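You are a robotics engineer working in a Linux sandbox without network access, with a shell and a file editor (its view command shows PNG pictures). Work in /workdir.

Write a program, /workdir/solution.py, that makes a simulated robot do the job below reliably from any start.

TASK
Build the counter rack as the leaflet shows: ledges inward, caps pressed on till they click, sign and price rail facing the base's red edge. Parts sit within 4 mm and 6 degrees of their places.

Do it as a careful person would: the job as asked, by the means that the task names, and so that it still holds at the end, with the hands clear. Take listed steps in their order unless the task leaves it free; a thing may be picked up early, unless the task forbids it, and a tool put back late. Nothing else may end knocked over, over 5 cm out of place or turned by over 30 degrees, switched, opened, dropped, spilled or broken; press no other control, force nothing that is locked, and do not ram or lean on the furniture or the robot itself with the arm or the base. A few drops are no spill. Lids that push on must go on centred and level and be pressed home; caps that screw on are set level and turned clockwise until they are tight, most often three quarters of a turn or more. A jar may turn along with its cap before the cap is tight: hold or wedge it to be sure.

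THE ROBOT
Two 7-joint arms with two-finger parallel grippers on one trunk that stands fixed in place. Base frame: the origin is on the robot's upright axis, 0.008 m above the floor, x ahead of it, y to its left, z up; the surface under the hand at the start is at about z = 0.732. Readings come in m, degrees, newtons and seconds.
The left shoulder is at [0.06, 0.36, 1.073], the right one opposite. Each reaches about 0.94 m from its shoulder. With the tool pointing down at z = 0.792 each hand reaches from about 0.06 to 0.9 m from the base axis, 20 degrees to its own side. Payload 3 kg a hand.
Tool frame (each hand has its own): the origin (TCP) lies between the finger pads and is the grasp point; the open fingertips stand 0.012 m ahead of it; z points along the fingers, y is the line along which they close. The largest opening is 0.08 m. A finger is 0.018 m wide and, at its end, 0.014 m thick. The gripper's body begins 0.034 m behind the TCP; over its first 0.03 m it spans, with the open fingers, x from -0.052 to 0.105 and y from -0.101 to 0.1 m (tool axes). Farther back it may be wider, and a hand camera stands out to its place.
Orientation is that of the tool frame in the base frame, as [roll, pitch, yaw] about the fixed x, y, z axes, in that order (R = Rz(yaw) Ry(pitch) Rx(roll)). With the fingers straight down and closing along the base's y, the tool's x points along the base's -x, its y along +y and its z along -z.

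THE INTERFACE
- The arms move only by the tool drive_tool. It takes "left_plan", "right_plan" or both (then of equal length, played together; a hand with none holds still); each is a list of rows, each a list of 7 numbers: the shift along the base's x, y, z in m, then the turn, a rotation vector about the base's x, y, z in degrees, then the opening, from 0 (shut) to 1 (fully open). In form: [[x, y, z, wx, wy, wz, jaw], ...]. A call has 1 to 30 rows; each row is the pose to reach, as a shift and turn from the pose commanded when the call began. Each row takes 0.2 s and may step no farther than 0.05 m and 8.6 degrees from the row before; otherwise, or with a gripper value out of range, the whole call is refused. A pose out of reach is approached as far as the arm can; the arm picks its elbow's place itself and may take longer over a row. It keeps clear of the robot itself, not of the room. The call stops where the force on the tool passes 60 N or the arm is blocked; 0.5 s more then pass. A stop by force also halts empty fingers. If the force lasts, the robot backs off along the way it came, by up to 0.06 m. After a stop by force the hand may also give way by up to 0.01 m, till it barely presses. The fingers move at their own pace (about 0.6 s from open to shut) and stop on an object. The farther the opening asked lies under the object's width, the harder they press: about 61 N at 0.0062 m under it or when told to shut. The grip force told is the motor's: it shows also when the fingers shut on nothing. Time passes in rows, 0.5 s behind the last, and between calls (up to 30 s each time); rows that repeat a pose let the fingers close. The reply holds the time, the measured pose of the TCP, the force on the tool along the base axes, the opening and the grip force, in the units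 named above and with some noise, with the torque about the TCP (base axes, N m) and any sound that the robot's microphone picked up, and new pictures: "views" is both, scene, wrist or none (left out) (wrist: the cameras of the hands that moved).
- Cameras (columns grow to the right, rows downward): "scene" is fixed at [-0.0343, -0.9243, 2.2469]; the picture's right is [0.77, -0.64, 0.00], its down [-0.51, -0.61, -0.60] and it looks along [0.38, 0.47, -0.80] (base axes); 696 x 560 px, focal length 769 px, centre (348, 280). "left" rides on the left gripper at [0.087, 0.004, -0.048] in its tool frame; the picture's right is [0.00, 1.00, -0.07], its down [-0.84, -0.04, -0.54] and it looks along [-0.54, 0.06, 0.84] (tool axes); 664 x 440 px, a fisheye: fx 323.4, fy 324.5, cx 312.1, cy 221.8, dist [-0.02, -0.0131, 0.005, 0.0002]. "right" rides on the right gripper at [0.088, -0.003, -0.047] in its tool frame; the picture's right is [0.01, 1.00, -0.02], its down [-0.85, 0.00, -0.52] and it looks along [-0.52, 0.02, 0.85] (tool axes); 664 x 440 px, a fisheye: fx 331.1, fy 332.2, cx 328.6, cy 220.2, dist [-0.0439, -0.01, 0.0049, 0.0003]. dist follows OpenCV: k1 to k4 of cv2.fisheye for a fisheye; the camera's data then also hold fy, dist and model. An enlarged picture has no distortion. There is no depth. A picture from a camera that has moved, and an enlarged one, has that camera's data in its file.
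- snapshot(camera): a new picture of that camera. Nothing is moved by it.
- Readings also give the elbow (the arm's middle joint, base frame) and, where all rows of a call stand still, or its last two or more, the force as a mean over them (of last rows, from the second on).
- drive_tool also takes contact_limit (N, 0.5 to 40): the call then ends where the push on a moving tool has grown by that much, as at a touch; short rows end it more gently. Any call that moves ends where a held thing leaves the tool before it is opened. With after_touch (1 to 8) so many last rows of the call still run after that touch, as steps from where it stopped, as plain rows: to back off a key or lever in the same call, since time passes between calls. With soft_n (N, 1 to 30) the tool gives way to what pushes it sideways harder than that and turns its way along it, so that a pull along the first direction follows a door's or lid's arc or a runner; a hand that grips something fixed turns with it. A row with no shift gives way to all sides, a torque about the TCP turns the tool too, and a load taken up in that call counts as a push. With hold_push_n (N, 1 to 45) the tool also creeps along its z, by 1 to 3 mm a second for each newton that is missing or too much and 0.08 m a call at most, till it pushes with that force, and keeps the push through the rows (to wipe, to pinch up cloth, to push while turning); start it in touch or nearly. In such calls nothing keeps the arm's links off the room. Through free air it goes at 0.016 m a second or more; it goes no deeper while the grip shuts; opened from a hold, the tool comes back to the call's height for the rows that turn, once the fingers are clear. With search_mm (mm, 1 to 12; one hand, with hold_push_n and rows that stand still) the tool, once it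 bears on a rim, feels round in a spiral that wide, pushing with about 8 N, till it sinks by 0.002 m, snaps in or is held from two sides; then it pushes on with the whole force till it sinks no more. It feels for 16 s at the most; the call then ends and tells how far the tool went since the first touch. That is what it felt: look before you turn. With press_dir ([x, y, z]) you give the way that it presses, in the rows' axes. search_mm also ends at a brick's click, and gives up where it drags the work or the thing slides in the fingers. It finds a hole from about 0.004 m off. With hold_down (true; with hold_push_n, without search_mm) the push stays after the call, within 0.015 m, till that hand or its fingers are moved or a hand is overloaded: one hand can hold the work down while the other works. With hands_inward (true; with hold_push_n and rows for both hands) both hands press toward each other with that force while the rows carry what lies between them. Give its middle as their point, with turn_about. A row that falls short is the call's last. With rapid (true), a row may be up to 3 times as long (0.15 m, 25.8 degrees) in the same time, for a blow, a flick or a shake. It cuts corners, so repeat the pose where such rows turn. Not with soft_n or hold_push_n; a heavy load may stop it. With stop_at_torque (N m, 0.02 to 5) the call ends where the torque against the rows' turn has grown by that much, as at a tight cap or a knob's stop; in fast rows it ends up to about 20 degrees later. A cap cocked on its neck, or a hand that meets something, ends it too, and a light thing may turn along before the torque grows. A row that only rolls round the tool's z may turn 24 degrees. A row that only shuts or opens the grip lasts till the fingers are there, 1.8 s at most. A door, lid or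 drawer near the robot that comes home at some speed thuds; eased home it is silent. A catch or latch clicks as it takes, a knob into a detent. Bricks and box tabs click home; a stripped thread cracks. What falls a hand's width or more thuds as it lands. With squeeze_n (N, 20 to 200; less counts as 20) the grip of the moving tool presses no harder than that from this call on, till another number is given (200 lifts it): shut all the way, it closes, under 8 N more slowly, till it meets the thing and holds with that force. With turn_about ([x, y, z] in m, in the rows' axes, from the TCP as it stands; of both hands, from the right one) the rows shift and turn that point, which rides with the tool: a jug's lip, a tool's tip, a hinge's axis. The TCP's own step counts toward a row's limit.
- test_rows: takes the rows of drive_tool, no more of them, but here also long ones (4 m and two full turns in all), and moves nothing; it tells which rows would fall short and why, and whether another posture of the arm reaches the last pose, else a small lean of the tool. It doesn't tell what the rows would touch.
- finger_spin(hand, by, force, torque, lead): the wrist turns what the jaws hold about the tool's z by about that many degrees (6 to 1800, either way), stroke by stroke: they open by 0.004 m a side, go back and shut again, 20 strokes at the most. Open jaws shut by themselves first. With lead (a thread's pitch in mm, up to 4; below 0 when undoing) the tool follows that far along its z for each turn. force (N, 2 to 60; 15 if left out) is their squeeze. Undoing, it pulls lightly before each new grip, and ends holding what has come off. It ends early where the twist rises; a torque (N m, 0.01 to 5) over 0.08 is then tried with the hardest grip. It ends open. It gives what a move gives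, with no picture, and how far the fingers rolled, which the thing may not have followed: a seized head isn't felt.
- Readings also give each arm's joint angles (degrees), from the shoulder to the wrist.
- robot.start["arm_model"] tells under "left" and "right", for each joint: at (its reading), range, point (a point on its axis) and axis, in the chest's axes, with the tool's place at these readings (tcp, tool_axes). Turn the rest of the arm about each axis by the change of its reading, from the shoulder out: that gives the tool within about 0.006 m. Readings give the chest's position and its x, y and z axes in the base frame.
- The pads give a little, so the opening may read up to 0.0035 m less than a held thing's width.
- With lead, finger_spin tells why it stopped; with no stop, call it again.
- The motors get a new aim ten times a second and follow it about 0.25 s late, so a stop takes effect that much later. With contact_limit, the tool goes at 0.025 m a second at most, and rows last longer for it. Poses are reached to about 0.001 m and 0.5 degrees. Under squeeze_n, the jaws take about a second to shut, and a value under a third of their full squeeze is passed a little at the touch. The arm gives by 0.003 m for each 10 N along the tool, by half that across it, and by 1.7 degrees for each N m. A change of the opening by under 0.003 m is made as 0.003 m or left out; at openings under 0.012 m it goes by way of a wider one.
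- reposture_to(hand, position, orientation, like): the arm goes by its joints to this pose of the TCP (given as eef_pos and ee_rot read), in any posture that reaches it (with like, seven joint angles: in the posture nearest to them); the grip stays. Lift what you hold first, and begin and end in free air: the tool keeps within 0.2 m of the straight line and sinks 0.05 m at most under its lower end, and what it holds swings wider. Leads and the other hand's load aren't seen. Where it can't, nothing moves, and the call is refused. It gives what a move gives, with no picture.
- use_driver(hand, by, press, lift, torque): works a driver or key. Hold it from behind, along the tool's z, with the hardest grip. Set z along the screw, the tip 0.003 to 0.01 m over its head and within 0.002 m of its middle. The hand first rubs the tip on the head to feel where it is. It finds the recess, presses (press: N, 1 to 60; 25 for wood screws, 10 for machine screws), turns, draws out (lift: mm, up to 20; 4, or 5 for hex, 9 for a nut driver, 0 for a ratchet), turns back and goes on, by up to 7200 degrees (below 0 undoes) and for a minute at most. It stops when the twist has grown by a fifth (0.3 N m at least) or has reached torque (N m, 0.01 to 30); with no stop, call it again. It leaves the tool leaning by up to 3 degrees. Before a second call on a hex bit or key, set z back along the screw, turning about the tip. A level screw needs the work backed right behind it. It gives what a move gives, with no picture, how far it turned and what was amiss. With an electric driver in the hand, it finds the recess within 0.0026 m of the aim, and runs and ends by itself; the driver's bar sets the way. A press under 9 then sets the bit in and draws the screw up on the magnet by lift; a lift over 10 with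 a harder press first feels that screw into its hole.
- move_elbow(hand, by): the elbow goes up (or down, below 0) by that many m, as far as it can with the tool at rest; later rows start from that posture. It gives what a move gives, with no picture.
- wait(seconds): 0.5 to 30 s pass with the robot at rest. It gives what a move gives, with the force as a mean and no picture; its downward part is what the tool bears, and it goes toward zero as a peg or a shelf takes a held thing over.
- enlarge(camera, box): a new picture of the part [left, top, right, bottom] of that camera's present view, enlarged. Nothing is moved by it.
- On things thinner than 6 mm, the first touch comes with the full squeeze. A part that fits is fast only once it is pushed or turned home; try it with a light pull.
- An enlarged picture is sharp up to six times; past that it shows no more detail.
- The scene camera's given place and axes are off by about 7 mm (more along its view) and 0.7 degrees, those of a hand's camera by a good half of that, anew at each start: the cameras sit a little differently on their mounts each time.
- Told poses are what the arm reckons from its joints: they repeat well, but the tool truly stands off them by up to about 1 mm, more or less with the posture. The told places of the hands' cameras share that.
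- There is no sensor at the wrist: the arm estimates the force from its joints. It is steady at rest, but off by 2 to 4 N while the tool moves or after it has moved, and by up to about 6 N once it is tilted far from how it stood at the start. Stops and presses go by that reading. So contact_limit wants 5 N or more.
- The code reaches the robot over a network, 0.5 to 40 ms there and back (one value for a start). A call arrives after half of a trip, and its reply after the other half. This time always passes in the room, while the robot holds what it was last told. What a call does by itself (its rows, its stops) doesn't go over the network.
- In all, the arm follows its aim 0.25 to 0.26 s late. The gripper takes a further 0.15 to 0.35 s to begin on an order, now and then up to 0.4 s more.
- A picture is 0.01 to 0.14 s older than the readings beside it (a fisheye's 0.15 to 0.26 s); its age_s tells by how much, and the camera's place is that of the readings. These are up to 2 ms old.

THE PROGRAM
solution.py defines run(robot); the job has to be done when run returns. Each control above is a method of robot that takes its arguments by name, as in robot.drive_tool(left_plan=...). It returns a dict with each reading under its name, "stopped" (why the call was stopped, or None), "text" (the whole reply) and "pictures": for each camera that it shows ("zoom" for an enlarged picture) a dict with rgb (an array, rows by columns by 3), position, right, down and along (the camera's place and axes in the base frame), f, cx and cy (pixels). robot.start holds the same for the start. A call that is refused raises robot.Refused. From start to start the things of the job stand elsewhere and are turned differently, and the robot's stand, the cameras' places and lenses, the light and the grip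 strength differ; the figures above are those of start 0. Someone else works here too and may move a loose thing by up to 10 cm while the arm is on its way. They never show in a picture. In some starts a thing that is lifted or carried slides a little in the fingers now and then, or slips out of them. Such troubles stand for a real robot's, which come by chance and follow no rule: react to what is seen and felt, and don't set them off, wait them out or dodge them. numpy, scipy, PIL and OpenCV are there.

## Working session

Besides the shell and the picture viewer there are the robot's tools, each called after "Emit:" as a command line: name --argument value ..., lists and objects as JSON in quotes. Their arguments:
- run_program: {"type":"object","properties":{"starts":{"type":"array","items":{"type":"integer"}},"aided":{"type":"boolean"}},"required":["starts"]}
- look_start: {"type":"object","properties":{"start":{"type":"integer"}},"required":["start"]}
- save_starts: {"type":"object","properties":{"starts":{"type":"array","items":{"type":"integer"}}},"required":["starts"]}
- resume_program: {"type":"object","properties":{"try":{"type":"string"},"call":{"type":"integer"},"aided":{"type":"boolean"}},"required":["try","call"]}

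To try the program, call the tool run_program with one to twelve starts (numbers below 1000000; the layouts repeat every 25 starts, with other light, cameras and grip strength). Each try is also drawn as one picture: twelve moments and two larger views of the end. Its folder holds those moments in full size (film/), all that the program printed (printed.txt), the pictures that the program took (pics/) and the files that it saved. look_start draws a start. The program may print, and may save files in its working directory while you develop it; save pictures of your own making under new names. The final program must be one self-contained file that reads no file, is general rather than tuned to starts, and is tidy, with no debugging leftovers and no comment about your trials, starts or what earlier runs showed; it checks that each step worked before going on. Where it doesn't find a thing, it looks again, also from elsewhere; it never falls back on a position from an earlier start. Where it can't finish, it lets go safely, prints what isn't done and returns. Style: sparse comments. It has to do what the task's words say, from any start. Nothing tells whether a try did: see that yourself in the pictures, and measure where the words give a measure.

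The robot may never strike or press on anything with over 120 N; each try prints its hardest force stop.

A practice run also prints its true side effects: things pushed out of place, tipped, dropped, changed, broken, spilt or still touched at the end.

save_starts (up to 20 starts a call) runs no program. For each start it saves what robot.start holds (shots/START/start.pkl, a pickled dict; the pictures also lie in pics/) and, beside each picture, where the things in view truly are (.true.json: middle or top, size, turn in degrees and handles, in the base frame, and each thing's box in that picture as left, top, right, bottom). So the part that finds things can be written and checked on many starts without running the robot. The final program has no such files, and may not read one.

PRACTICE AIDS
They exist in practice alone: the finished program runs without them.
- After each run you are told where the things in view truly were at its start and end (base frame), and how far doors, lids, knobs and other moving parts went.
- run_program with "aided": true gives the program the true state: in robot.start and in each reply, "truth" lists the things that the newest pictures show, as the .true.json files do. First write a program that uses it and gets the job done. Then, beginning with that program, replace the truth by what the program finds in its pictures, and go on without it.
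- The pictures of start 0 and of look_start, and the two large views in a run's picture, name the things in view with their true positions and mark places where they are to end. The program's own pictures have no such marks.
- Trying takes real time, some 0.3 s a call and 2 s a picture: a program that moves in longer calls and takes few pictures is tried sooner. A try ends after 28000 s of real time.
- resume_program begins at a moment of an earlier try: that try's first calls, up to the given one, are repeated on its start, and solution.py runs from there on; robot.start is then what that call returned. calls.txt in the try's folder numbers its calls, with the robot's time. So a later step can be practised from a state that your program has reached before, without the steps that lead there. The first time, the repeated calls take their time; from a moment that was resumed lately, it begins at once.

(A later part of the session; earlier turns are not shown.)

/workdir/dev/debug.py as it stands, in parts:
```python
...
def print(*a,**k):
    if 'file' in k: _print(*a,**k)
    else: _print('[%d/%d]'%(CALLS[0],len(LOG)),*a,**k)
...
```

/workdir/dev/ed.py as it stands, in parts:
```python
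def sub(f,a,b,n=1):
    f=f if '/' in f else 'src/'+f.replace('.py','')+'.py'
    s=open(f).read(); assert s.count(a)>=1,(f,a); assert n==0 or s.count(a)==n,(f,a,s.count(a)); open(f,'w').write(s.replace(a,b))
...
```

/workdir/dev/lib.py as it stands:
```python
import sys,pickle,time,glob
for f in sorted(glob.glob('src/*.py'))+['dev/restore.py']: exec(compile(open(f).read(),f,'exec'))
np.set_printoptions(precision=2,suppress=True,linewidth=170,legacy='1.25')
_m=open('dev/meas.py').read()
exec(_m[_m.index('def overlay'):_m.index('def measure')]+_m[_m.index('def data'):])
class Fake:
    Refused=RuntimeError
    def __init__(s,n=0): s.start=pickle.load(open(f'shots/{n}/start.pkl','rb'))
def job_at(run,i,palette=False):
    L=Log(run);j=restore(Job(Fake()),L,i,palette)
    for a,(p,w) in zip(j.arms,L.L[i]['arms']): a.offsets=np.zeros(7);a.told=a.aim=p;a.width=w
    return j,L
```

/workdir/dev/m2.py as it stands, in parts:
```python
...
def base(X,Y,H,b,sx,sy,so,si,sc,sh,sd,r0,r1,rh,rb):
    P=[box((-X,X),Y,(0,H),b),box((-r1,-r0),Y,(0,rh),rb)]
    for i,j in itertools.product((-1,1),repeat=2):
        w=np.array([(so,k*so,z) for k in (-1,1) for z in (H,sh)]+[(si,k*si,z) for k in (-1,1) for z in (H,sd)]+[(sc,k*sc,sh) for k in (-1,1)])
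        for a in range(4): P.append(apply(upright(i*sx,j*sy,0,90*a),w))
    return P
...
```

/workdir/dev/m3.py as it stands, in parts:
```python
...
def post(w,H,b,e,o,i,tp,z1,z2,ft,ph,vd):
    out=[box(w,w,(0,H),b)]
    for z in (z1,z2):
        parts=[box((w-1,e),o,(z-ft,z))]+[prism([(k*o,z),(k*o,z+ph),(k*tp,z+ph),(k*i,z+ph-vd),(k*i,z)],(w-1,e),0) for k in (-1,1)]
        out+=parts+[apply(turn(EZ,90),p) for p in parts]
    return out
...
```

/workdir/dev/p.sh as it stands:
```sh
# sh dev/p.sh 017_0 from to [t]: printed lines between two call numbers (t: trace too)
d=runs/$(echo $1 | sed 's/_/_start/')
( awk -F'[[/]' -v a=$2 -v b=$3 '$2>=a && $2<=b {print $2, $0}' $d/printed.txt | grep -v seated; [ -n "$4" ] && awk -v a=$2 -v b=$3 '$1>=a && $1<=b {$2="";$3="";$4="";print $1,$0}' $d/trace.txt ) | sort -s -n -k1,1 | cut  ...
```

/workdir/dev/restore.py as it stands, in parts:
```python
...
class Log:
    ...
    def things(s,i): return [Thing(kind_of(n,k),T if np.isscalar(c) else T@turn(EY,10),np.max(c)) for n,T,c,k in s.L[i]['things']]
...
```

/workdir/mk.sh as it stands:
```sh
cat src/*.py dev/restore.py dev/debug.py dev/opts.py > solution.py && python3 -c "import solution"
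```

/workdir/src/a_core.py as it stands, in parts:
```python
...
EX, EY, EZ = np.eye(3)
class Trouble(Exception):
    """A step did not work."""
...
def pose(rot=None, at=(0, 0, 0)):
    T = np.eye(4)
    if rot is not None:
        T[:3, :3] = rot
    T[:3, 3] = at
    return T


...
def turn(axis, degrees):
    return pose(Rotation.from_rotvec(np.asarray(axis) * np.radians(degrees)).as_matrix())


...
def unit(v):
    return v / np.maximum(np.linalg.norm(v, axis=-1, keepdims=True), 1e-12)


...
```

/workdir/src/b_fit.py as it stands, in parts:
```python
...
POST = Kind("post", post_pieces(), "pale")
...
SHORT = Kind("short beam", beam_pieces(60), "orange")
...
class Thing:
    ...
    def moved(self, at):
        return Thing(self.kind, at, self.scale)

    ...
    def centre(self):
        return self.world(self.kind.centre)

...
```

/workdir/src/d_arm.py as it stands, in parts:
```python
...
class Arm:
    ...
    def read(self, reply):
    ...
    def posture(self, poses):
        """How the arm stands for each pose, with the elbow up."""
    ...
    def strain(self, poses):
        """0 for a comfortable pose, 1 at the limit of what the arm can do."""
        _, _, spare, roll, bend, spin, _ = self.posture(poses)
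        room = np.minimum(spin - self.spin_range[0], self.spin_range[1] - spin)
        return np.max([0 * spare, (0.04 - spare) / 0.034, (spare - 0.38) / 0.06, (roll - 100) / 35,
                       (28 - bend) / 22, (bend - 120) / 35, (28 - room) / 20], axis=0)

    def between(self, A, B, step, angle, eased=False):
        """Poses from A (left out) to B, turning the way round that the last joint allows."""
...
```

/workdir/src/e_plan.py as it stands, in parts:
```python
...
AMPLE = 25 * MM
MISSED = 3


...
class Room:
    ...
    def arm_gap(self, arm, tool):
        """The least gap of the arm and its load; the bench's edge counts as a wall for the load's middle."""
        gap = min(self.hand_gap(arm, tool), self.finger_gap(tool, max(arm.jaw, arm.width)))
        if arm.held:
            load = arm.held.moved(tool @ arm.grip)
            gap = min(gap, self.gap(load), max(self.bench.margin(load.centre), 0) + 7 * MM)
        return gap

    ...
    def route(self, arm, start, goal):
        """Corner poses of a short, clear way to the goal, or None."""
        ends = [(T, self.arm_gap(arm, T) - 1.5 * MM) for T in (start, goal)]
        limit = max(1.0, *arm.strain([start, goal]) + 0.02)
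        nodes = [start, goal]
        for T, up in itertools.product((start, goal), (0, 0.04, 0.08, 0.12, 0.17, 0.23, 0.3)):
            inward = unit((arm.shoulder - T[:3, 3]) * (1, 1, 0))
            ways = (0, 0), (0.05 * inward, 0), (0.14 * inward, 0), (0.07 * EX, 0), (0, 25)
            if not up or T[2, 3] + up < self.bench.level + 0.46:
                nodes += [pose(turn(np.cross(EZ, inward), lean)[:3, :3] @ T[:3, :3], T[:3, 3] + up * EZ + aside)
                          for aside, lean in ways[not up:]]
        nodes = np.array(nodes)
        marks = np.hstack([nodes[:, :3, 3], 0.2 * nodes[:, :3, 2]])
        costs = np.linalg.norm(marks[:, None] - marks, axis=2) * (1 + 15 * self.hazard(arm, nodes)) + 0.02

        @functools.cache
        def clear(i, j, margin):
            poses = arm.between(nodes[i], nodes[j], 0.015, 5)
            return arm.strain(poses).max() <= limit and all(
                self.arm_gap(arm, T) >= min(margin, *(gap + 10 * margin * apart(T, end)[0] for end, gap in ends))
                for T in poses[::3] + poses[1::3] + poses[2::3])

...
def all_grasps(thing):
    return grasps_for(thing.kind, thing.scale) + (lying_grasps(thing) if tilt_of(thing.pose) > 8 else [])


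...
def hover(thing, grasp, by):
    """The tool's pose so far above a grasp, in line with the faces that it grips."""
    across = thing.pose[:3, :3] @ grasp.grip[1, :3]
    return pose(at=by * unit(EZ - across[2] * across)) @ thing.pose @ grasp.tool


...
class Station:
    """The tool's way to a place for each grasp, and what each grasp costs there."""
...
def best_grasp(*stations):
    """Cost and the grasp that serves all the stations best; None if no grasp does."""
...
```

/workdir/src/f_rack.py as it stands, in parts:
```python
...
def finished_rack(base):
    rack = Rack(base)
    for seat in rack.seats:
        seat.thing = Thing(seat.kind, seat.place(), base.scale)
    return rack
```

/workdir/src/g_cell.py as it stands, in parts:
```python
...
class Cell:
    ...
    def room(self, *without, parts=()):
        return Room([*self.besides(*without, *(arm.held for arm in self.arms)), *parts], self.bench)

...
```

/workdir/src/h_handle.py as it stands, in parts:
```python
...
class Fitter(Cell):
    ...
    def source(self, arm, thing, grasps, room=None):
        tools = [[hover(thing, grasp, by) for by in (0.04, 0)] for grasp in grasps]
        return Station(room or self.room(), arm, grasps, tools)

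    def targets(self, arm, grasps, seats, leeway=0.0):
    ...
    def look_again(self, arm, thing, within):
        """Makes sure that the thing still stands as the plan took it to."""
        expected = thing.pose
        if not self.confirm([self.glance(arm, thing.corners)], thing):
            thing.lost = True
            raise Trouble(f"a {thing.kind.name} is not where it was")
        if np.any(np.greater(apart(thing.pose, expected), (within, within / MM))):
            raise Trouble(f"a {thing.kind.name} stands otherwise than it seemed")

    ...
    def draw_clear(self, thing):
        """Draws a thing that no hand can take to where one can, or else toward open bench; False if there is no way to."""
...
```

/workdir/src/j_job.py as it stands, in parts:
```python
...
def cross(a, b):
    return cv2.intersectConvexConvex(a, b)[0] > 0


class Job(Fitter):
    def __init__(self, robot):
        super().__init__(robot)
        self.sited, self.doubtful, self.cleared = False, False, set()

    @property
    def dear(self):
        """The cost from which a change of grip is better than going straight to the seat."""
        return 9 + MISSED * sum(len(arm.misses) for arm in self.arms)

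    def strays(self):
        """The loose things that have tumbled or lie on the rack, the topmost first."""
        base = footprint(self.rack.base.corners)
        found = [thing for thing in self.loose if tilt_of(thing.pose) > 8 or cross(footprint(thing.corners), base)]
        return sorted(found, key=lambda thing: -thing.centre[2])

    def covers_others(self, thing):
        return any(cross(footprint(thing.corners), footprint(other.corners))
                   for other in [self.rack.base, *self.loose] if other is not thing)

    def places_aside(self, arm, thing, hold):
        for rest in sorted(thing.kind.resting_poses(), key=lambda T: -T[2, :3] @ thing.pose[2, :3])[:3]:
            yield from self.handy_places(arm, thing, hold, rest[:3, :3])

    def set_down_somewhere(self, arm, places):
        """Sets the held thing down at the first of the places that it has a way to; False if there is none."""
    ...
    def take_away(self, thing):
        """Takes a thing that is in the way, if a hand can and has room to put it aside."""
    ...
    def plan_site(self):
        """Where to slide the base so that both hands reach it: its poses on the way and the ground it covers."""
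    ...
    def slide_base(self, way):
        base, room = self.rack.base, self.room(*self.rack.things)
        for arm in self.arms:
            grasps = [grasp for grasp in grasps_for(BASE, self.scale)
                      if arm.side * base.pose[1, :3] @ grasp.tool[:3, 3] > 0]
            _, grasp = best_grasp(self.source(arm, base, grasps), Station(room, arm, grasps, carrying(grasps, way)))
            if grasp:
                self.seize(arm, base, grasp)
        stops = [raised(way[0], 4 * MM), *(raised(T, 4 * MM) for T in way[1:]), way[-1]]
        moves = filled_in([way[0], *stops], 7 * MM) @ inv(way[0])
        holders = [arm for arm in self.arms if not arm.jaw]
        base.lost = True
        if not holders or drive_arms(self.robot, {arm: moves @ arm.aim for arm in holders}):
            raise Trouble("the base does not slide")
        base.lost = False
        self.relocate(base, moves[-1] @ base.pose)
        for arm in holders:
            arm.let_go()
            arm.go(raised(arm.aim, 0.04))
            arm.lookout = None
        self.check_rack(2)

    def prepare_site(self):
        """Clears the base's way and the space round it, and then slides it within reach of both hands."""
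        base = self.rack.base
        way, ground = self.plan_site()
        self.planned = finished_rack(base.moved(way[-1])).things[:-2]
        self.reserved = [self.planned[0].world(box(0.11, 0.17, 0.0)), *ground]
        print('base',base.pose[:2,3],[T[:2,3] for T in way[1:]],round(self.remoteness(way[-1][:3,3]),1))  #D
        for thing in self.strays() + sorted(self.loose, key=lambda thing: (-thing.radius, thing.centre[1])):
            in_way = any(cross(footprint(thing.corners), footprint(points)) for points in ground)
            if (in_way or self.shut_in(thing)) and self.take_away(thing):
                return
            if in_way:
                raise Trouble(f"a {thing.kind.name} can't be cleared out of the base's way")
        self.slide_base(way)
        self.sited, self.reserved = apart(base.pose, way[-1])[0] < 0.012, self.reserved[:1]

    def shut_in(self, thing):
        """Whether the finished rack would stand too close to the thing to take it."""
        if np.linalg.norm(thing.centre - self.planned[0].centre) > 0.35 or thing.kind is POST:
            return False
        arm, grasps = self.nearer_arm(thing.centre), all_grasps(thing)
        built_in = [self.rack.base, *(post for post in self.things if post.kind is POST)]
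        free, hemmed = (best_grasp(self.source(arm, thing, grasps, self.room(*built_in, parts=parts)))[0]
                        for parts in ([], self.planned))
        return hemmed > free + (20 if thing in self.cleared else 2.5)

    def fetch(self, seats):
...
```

```bash
cd /workdir && export OMP_NUM_THREADS=1 && cat > dev/t.py <<'EOF'
exec(open('dev/lib.py').read())
j,L=job_at('054_322',45);j.sited=False
s=max((t for t in j.loose if t.kind is SHORT),key=lambda t:t.centre[0]);arm=j.arms[1];arm.jaw=arm.width
G=all_grasps(s);src=j.source(arm,s,G);room=j.room()
c,g=best_grasp(src);goal=hover(s,g,.04)
print(goal,arm.strain(goal),arm.posture(goal),room.arm_gap(arm,goal)*1e3,arm.jaw)
print(arm.aim,arm.posture(arm.aim),room.arm_gap(arm,arm.aim))
print(room.route(arm,arm.aim,goal))
inward=unit((arm.shoulder-goal[:3,3])*(1,1,0))
for up in (0,.04,.08,.12,.17):
  for aside,lean in ((0, 0), (0.05 * inward, 0), (0.14 * inward, 0), (0.07 * EX, 0), (0, 25)):
    T=pose(turn(np.cross(EZ, inward), lean)[:3, :3] @ goal[:3, :3], goal[:3, 3] + up * EZ + aside)
    P=arm.between(T,goal,.015,5);Q=arm.between(arm.aim,T,.015,5)
    print(up,aside,lean,'in',round(arm.strain(P).max(),2),round(min(room.arm_gap(arm,x) for x in P)*1e3,1),'from start',round(arm.strain(Q).max(),2),round(min(room.arm_gap(arm,x) for x in Q)*1e3,1))
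EOF
python3 dev/t.py; sh dev/p.sh 054_322 0 400 | head -70
```

```text
[[ 0.86 -0.12  0.49  0.87]
 [ 0.09 -0.92 -0.37 -0.17]
 [ 0.5   0.37 -0.79  0.8 ]
 [ 0.    0.    0.    1.  ]] [0.41] Posture(elbow=array([[ 0.37, -0.27,  1.12]]), wrist=array([[ 0.71, -0.16,  0.96]]), spare_reach=array([0.03]), roll=array([49.51]), bend=array([41.31]), spin=array([-127.39]), forearm=array([[ 0.78,  0.24, -0.58]])) 6.232291 0.0132
[[-1.    0.   -0.    0.38]
 [ 0.    1.   -0.   -0.55]
 [ 0.   -0.   -1.    1.1 ]
 [ 0.    0.    0.    1.  ]] Posture(elbow=array([[-0.03, -0.31,  1.38]]), wrist=array([[ 0.3 , -0.5 ,  1.31]]), spare_reach=array([0.35]), roll=array([0.14]), bend=array([66.6]), spin=array([-30.63]), forearm=array([[ 0.79, -0.47, -0.4 ]])) 0.025
None
0 0 0 in 0.41 6.2 from start 0.41 -2.1
0 [-0.05 -0.01  0.  ] 0 in 0.41 3.0 from start 0.31 22.2
0 [-0.14 -0.03  0.  ] 0 in 0.41 2.5 from start 0.52 25.0
0 [0.07 0.   0.  ] 0 in 1.82 5.4 from start 2.2 -21.6
0 0 25 in 0.41 4.7 from start 1.03 6.3
0.04 0 0 in 0.41 2.3 from start 0.22 2.9
0.04 [-0.05 -0.01  0.  ] 0 in 0.41 1.1 from start 0.18 22.2
0.04 [-0.14 -0.03  0.  ] 0 in 0.41 1.1 from start 0.38 25.0
0.04 [0.07 0.   0.  ] 0 in 1.73 4.1 from start 2.02 -12.4
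0.04 0 25 in 0.41 1.3 from start 0.92 6.2
0.08 0 0 in 0.41 2.3 from start 0.09 19.3
0.08 [-0.05 -0.01  0.  ] 0 in 0.41 0.9 from start 0.04 25.0
0.08 [-0.14 -0.03  0.  ] 0 in 0.41 1.3 from start 0.23 25.0
0.08 [0.07 0.   0.  ] 0 in 1.68 1.1 from start 1.9 2.9
0.08 0 25 in 0.41 1.6 from start 0.82 18.9
0.12 0 0 in 0.41 2.5 from start 0.03 25.0
0.12 [-0.05 -0.01  0.  ] 0 in 0.41 1.7 from start 0.0 25.0
0.12 [-0.14 -0.03  0.  ] 0 in 0.41 1.2 from start 0.08 25.0
0.12 [0.07 0.   0.  ] 0 in 1.66 1.3 from start 1.84 20.2
0.12 0 25 in 0.41 2.1 from start 0.7 25.0
0.17 0 0 in 0.41 2.1 from start 0.03 25.0
0.17 [-0.05 -0.01  0.  ] 0 in 0.41 1.9 from start 0.0 25.0
0.17 [-0.14 -0.03  0.  ] 0 in 0.41 1.2 from start 0.0 25.0
0.17 [0.07 0.   0.  ] 0 in 1.69 1.1 from start 1.86 25.0
0.17 0 25 in 0.41 1.8 from start 0.55 25.0
[1/0] gains [0.96 1.   1.  ]
[2/0] gains [0.95 1.   1.02]
[75/20]    located base 0.72 [0.65 0.08] 0.65
[75/20]    located board 0.37 [0.64 0.33] 0.84
[75/20]    located board 0.36 [0.59 0.47] 0.86
[75/20]    located post 0.81 [ 0.84 -0.33] 0.79
[75/20]    located post 0.74 [ 0.91 -0.27] 0.67
[75/20]    located post 0.72 [ 0.84 -0.27] 0.74
[75/20]    located post 0.72 [ 0.91 -0.33] 0.76
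[75/20]    located post 0.42 [0.98 0.25] 0.55
[75/20]    located post 0.39 [0.99 0.15] 0.48
[75/20]    located post 0.35 [0.97 0.31] 0.43
[75/20]    located post 0.35 [0.91 0.04] 0.5
[75/20]    located post 0.35 [0.86 0.08] 0.41
[75/20]    located post 0.35 [1.01 0.24] 0.81
[75/20]    located long beam 0.87 [ 0.61 -0.26] 0.97
[75/20]    located long beam 0.85 [0.55 0.06] 0.98
[75/20]    located long beam 0.84 [0.58 0.1 ] 0.95
[75/20]    located long beam 0.83 [ 0.67 -0.25] 0.88
[75/20]    located short beam 0.78 [ 0.83 -0.07] 0.88
[75/20]    located short beam 0.78 [ 0.83 -0.13] 0.78
[75/20]    located short beam 0.75 [ 0.86 -0.16] 0.87
[75/20]    located short beam 0.62 [ 0.85 -0.21] 0.89
[75/20]    located board 0.37 [0.59 0.47] 0.91
[75/20]    located board 0.35 [0.64 0.33] 0.89
[75/20]    located cap 0.84 [ 0.72 -0.2 ] 0.99
[75/20]    located cap 0.77 [ 0.58 -0.11] 0.99
[75/20]    located cap 0.72 [ 0.67 -0.09] 0.99
[75/20]    located cap 0.67 [ 0.77 -0.31] 0.99
[75/20]    located price rail 0.84 [0.78 0.4 ] 0.93
[75/20]    located sign 0.92 [0.82 0.41] 0.95
[81/22]    confirm post 0.88 [-0.02  0.12] 0.51
[81/22]    confirm post 0.91 [-0.11  0.07] 1.09
[81/22]    confirm post 0.89 [0.13 0.26] 0.52
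[81/22]    confirm post 0.85 [0.05 0.11] 0.21
[81/22]    confirm post 0.88 [-0.  0.] 0.01
[81/22]    confirm post 0.91 [-0.01  0.  ] 0.03
[81/22]    confirm post 0.89 [ 0. -0.] 0.0
[81/22]    confirm post 0.85 [-0. -0.] 0.01
[81/22] base [0.74 0.09] [array([0.64, 0.09]), array([0.64, 0.01])] 0.0
[81/22] take long beam right [0.55 0.06 0.74] 0 [23.3   0.   20.59] [ 0.  0. -1.]
[87/23]    confirm long beam 0.93 [0.02 0.29] 0.02
[91/23]    width 4.3 4.9
[92/23] set down long beam [ 0.74 -0.27] 0
[98/24]    grip 0.95 [0.95] [-0.25  0.26  0.1 ] [-0.28 -0.09 -0.04]
[104/25]    confirm long beam 0.91 [ 0.41 -0.69] 0.08
[104/25] base [0.74 0.09] [array([0.64, 0.09]), array([0.64, 0.01])] 0.0
[104/25] take long beam right [0.58 0.1  0.74] 0 [23.3   0.   20.59] [ 0.  0. -1.]
[109/26]    confirm long beam 0.92 [0.06 0.28] 0.01
[112/26]    width 4.3 4.9
[113/26] set down long beam [ 0.69 -0.39] 0
[119/27]    grip 0.93 [0.93] [-0.21  0.09 -0.16] [-0.18 -0.11 -0.05]
[125/28]    confirm long beam 0.89 [ 0.78 -0.76] 0.02
[125/28] base [0.74 0.09] [array([0.64, 0.09]), array([0.64, 0.01])] 0.0
[125/28] take short beam right [ 0.86 -0.16  0.74] 0 [-49.38   0.    20.35] [ 0.26  0.   -0.97]
[132/29]    confirm short beam 0.98 [0.51 0.12] 0.04
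[135/29]    width 0.0 4.9
[137/29] Setback: the fingers missed a short beam
[154/33]    hunt short beam 0.65 -0.14 [ 0.92 -0.17  0.74] 172 low -2.9
[164/36]    hunt short beam 0.85 0.55 [ 0.92 -0.17  0.74] 1 low -0.7
[164/36]    confirm post 0.81 [-0.08 -0.28] 0.57
[164/36]    confirm post 0.84 [ 0.16 -0.14] 0.35
[164/36]    confirm post 0.83 [-0.02 -0.38] 0.02
[164/36]    confirm post 0.8 [-0.05 -0.14] 0.16
[164/36]    confirm long beam 0.97 [-0.07  0.15] 0.02
[164/36]    confirm long beam 0.97 [-0.34  0.11] 0.0
[164/36]    confirm long beam 0.86 [-0.49  0.03] 0.03
[164/36]    confirm long beam 0.94 [0.01 0.16] 0.02
[164/36]    confirm short beam 0.82 [0.26 0.52] 0.1
[164/36]    confirm short beam 0.93 [0.29 0.19] 0.29
```

```bash
cd /workdir && export OMP_NUM_THREADS=1 && cp -r src data/src_bak11 && cat dev/ed.py && cat > /tmp/e.py <<'EOF'
exec(open('dev/ed.py').read())
sub('e_plan','''            ways = (0, 0), (0.05 * inward, 0), (0.14 * inward, 0), (0.07 * EX, 0), (0, 25)
            if not up or T[2, 3] + up < self.bench.level + 0.46:
                nodes += [pose(turn(np.cross(EZ, inward), lean)[:3, :3] @ T[:3, :3], T[:3, 3] + up * EZ + aside)
''','''            across = np.cross(EZ, inward)
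            asides = 0, 0.05 * inward, 0.14 * inward, 0.07 * EX, 0.02 * across, -0.02 * across
            ways = [(aside, 0) for aside in asides] + [(0, 25)]
            if not up or T[2, 3] + up < self.bench.level + 0.46:
                nodes += [pose(turn(across, lean)[:3, :3] @ T[:3, :3], T[:3, 3] + up * EZ + aside)
''')
sub('h_handle','''        return Station(room or self.room(), arm, grasps, tools)
''','''        station = Station(room or self.room(), arm, grasps, tools)
        station.effort[station.effort >= FUTILE * MISSED] = np.inf
        return station
''')
sub('e_plan','''MISSED = 3
''','''MISSED = 3  # what a miss adds to the cost of a grasp
FUTILE = 4  # so many misses, and something else is tried
''')
sub('j_job','''    @property
    def dear(self):
        """The cost from which a change of grip is better than going straight to the seat."""
        return 9 + MISSED * sum(len(arm.misses) for arm in self.arms)
''','''    @property
    def misses(self):
        return sum(len(arm.misses) for arm in self.arms)

    @property
    def dear(self):
        """The cost from which a change of grip is better than going straight to the seat."""
        return 9 + MISSED * self.misses

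    def forget_misses(self):
        for arm in self.arms:
            arm.misses.clear()
''')
sub('j_job','''                for arm in self.arms:
                    arm.misses.clear()
        return False
''','''                self.forget_misses()
        return False
''')
sub('j_job','''                thing.lost = True
            raise Trouble(f"no hand can take a {kind.name}")
''','''                thing.lost = True
            self.forget_misses()
            raise Trouble(f"no hand can take a {kind.name}")
''')
sub('j_job','''            if (in_way or self.shut_in(thing)) and self.take_away(thing):
                return
            if in_way:
                raise''','''            if (in_way or self.shut_in(thing)) and self.take_away(thing) or in_way and self.draw_clear(thing):
                return
            if in_way:
                self.forget_misses()
                raise''')
sub('j_job','''        """Whether the finished rack would stand too close to the thing to take it."""
        if np.linalg.norm(thing.centre - self.planned[0].centre) > 0.35 or thing.kind is POST:
            return False
''','''        """Whether the thing is better taken now, as the finished rack would stand too close to it."""
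        if np.linalg.norm(thing.centre - self.planned[0].centre) > 0.35 or thing.kind is POST or self.misses >= FUTILE:
            return False
''')
sub('j_job','''        free, hemmed = (best_grasp(self.source(arm, thing, grasps, self.room(*built_in, parts=parts)))[0]
                        for parts in ([], self.planned))
        return hemmed > free + (20 if thing in self.cleared else 2.5)
''','''        rooms = self.room(), self.room(*built_in), self.room(*built_in, parts=self.planned)
        now, free, hemmed = (best_grasp(self.source(arm, thing, grasps, room))[0] for room in rooms)
        return hemmed > max(now, free + (20 if thing in self.cleared else 2.5))
''')
EOF
python3 /tmp/e.py && cat > dev/t.py <<'EOF'
exec(open('dev/lib.py').read())
j,L=job_at('054_322',45);j.sited=False
s=max((t for t in j.loose if t.kind is SHORT),key=lambda t:t.centre[0]);arm=j.arms[1];arm.jaw=arm.width
G=all_grasps(s);src=j.source(arm,s,G);room=j.room()
c,g=best_grasp(src);goal=hover(s,g,.04)
t=time.time();way=room.route(arm,arm.aim,goal);print(time.time()-t)
for A,B in zip([arm.aim]+way,way): print(B[:3,3],round(min(room.arm_gap(arm,x) for x in arm.between(A,B,.005,2))*1e3,1))
way,ground=j.plan_site();j.planned=finished_rack(j.rack.base.moved(way[-1])).things[:-2]
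built_in = [j.rack.base, *(post for post in j.things if post.kind is POST)]
print([best_grasp(j.source(arm,s,G,r))[0] for r in (j.room(), j.room(*built_in), j.room(*built_in, parts=j.planned))],j.shut_in(s))
EOF
python3 dev/t.py; cat dev/alldry.sh; cat dev/dry.py | head -60
```

```text
def sub(f,a,b,n=1):
    f=f if '/' in f else 'src/'+f.replace('.py','')+'.py'
    s=open(f).read(); assert s.count(a)>=1,(f,a); assert n==0 or s.count(a)==n,(f,a,s.count(a)); open(f,'w').write(s.replace(a,b))
def cut(f,a,b,new):
    f=f if '/' in f else 'src/'+f.replace('.py','')+'.py'
    s=open(f).read(); i=s.index(a); j=s.index(b,i) if b else len(s); open(f,'w').write(s[:i]+new+s[j:])
0.33150267601013184
[ 0.87 -0.15  0.8 ] 8.1
[ 0.87 -0.17  0.8 ] 6.2
[9.440281710416425, 1.4042872171407714, inf] True
export OMP_NUM_THREADS=1; python3 dev/dry.py 0 26 2 3 4 5 > /tmp/a.txt 2>&1 & python3 dev/dry.py 6 7 8 9 10 11 > /tmp/b.txt 2>&1; wait; cat /tmp/a.txt /tmp/b.txt | sed 's/base \[.*\])\]//' | sed "s,aside [^]]*],," | cut -c1-330
# kinematic dry run of the planner: python3 dev/dry.py 0 26 2 ...
exec(open('dev/lib.py').read())
import builtins,os
QUIET=('   width','   leg','   pressed')+(() if os.environ.get('V') else ('   costs',))
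OUT=[]
def print(*a):
    if not str(a[0]).startswith(QUIET): OUT.append(' '.join(map(str,a)))
def drive_arms(robot,plans,**o):
    for a,p in plans.items():
        if len(p):
            q=[a.aim,*p];assert max(apart(A,B)[0] for A,B in zip(q,q[1:]))<.05 and max(apart(A,B)[1] for A,B in zip(q,q[1:]))<8.6
            a.aim=a.told=p[-1];ROWS[0]+=len(p)*.2+.5
        a.width=a.jaw or WIDTH[0]
    return None
ROWS=[0];WIDTH=[0]
Arm.rest_for=lambda s,*a:None
Arm.look=lambda s,*a:type('V',(),{})()
Arm.heard_click=True
Arm.swing=Arm.go
Cell.look_together=lambda s,a,p:[0,0]
Cell.confirm=lambda *a:True
Cell.shows=Cell.check_seat=lambda *a:True
Rack.track=lambda *a:1
Rack.register=Rack.take_up_play=Fitter.check_grip=lambda *a,**k:None
Fitter.line_up=lambda s,a:s.watch(a,None)
_seize=Fitter.seize
def seize(s,a,t,g): WIDTH[0]=g.width;_seize(s,a,t,g)
Fitter.seize=seize
_pp=Fitter.plan_passing
def pp(*a):
    r=_pp(*a)
    if r[1]: WIDTH[0]=r[1].width
    return r
Fitter.plan_passing=pp
def setup(s):
    f=f'data/{s}_lay.pkl'
    if not os.path.exists(f):
        V,z,_,_=data(s);T=things_of(s);base=T[0];stock=T+find_leaflet(V,base);P=[t for t in T if t.kind is POST]
        stock.append(Thing(POST_STAND,upright(*np.mean([p.pose[:2,3] for p in P],0),z,yaw_of(P[0].pose)),base.scale))
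        stock+=[Thing(POST_CUP if t.kind is POST else SIGN_STAND,t.pose,base.scale) for t in T if t.kind in(POST,RAIL,SIGN)]
        pickle.dump(([(t.kind.name,t.pose,t.scale,len(t.kind.skin)) for t in stock],z,find_bench(V,z,T[1:]).sides),open(f,'wb'))
    L,z,sides=pickle.load(open(f,'rb'));j=Job(Fake());j.stock=[Thing(kind_of(n,k),T if np.isscalar(c) else shift(.006)@T@turn(EY,10),np.max(c)) for n,T,c,k in L]
    j.bench=Bench(z,sides);j.scale=j.stock[0].scale;j.rack=Rack(j.stock[0]);j.survey=lambda:None
    return j
def plan_pic(j):
    ch=Chart((.35,-.9),(1.05,.7),2.5*MM);im=np.uint8(np.dstack([(j.bench.margin(ch.xy)>0)*90+130]*3))
    col={'red':(70,70,70),'pale':(255,255,255),'blue':(200,50,0),'orange':(0,120,255),'brown':(40,110,150),'black':(0,0,0),'green':(0,160,0),'yellow':(0,220,220),None:(170,170,170)}
    for t in sorted(j.things,key=lambda t:(t.kind.tint is not None,t.centre[2])): cv2.fillConvexPoly(im,cv2.convexHull(np.int32(ch.pixel(t.corners).round())),col[t.kind.tint])
    return im[::-1,::-1]
if __name__=='__main__' and sys.argv[0].endswith('dry.py'):
  for s in sys.argv[1:]:
    j=setup(s);OUT.clear();ROWS[0]=0;t0=time.time();a=plan_pic(j)
    try:
        j.palette=1;n=0
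        while j.rack.open_seats() and not (j.sited and os.environ.get('SITE')):
            was=j.sited;j.step();n+=1;assert n<90
            if j.sited and not was: cv2.imwrite(f'pics/dry{s}.png',np.hstack([a,plan_pic(j)]));aside=[o.split()[1]+('L' if 'left' in o else '') for o in OUT if o.startswith('take')];OUT[:]=[o for o in OUT if o.startswith('base')][-1:]
    except Trouble as e: OUT.append('TROUBLE %s'%e)
    keep=[o for o in OUT if os.environ.get('V') or o.startswith(('base','TROU','pass','set down','rake','take sign','take price'))]
    builtins.print('==',s,'cpu %.0f moves %.0f'%(time.time()-t0,ROWS[0]),'aside',aside,*keep,sep='\n' if os.environ.get('V') else ' ',flush=True)
```

```bash
cd /workdir && sh dev/alldry.sh; sh mk.sh; cat dev/opts.py
```

```text
== 0 cpu 57 moves 695   0.3 rake price rail [-35.92   2.37  -0.  ] [0.86 0.23 0.78] [ 0.34 -0.02 -0.94] [-0.94  0.06 -0.34] 0.7 take sign left [0.87 0.23 0.78] 0 [-29.26  -0.97  69.94] [ 0.17  0.14 -0.98] take price rail left [0.82 0.23 0.76] 0 [ 0.   -3.79 30.03] [ 0.    0.07 -1.  ]
== 26 cpu 110 moves 815   0.0 rake price rail [-33.78  12.45   0.  ] [0.9  0.39 0.8 ] [ 0.47 -0.17 -0.87] [-0.81  0.3  -0.5 ] 1.0 take sign left [0.9  0.39 0.79] 0 [-43.47   0.97  68.16] [ 0.34 -0.14 -0.93] take price rail left [0.86 0.4  0.78] 0 [-54.8   -3.23  29.51] [ 0.  0. -1.]
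== 2 cpu 65 moves 731   0.0 take sign left [0.88 0.36 0.78] 0 [ 1.2  -0.97 67.33] [-0.17  0.14 -0.98] take price rail left [0.84 0.39 0.77] 0 [ 0.   -4.14 29.02] [ 0.    0.14 -0.99]
== 3 cpu 59 moves 707   0.1 take sign left [0.87 0.35 0.79] 0 [-13.75   0.97  68.79] [ 0.   -0.14 -0.99] take price rail left [0.83 0.35 0.77] 0 [ 0.   -3.73 29.57] [ 0.    0.07 -1.  ]
== 4 cpu 66 moves 786   0.0 take sign left [0.86 0.34 0.79] 0 [-14.16  -0.97  70.65] [ 0.    0.14 -0.99] take price rail left [0.82 0.34 0.77] 0 [ 0.   -3.34 30.26] [ 0.  0. -1.]
== 5 cpu 56 moves 726   1.2 take sign left [0.85 0.4  0.8 ] 0 [-14.24  -0.49  71.05] [ 0.    0.07 -1.  ] take price rail left [0.8  0.4  0.78] 0 [ 0.   -3.84 30.37] [ 0.    0.07 -1.  ]
== 6 cpu 96 moves 752   0.0 take sign left [0.86 0.34 0.79] 0 [-13.77  -0.49  68.96] [ 0.    0.07 -1.  ] take price rail left [0.81 0.33 0.77] 0 [ 0.   -3.73 29.61] [ 0.    0.07 -1.  ]
== 7 cpu 53 moves 737   0.0 rake price rail [-35.77  -4.09  -0.  ] [0.88 0.29 0.79] [ 0.34  0.04 -0.94] [0.93 0.11 0.34] 0.7 take sign left [0.88 0.28 0.79] 0 [-13.52   1.46  67.68] [ 0.   -0.21 -0.98] take price rail left [0.83 0.29 0.77] 0 [ 0.   -4.16 29.14] [ 0.    0.14 -0.99]
== 8 cpu 64 moves 685   0.0 rake price rail [-35.99  -0.66  -0.  ] [0.87 0.22 0.79] [ 0.34  0.01 -0.94] [0.94 0.02 0.34] 0.7 take sign left [0.87 0.22 0.79] 0 [ 0.    1.46 66.09] [ 0.   -0.21 -0.98] take price rail left [0.83 0.22 0.77] 0 [ 0.   -4.08 28.56] [ 0.    0.14 -0.99]
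== 9 cpu 56 moves 758   0.0 rake price rail [-36.    -0.37  -0.  ] [0.87 0.33 0.79] [ 0.34  0.   -0.94] [-0.94 -0.01 -0.34] 0.7 take sign left [0.88 0.33 0.79] 0 [-14.28   1.46  71.09] [ 0.   -0.21 -0.98] take price rail left [0.83 0.33 0.77] 0 [ 0.   -3.85 30.44] [ 0.    0.07 -1.  ]
== 10 cpu 66 moves 744   0.0 rake price rail [-30.48  19.16   0.  ] [0.91 0.28 0.79] [ 0.54 -0.34 -0.77] [-0.65  0.41 -0.64] 1.3 take sign left [0.91 0.28 0.78] 0 [-29.38   1.46  67.27] [ 0.33 -0.21 -0.92] take price rail left [0.87 0.3  0.77] 0 [-67.6   -3.19  29.21] [ 0.  0. -1.]
== 11 cpu 54 moves 710   0.0 rake price rail [-34.19 -11.28  -0.  ] [0.89 0.22 0.8 ] [ 0.47  0.16 -0.87] [0.82 0.27 0.5 ] 1.0 take sign left [0.9  0.23 0.8 ] 0 [-44.85  -0.97  70.23] [ 0.34  0.14 -0.93] take price rail left [0.85 0.21 0.78] 0 [-14.16  -4.31  30.19] [ 0.    0.14 -0.99]
```

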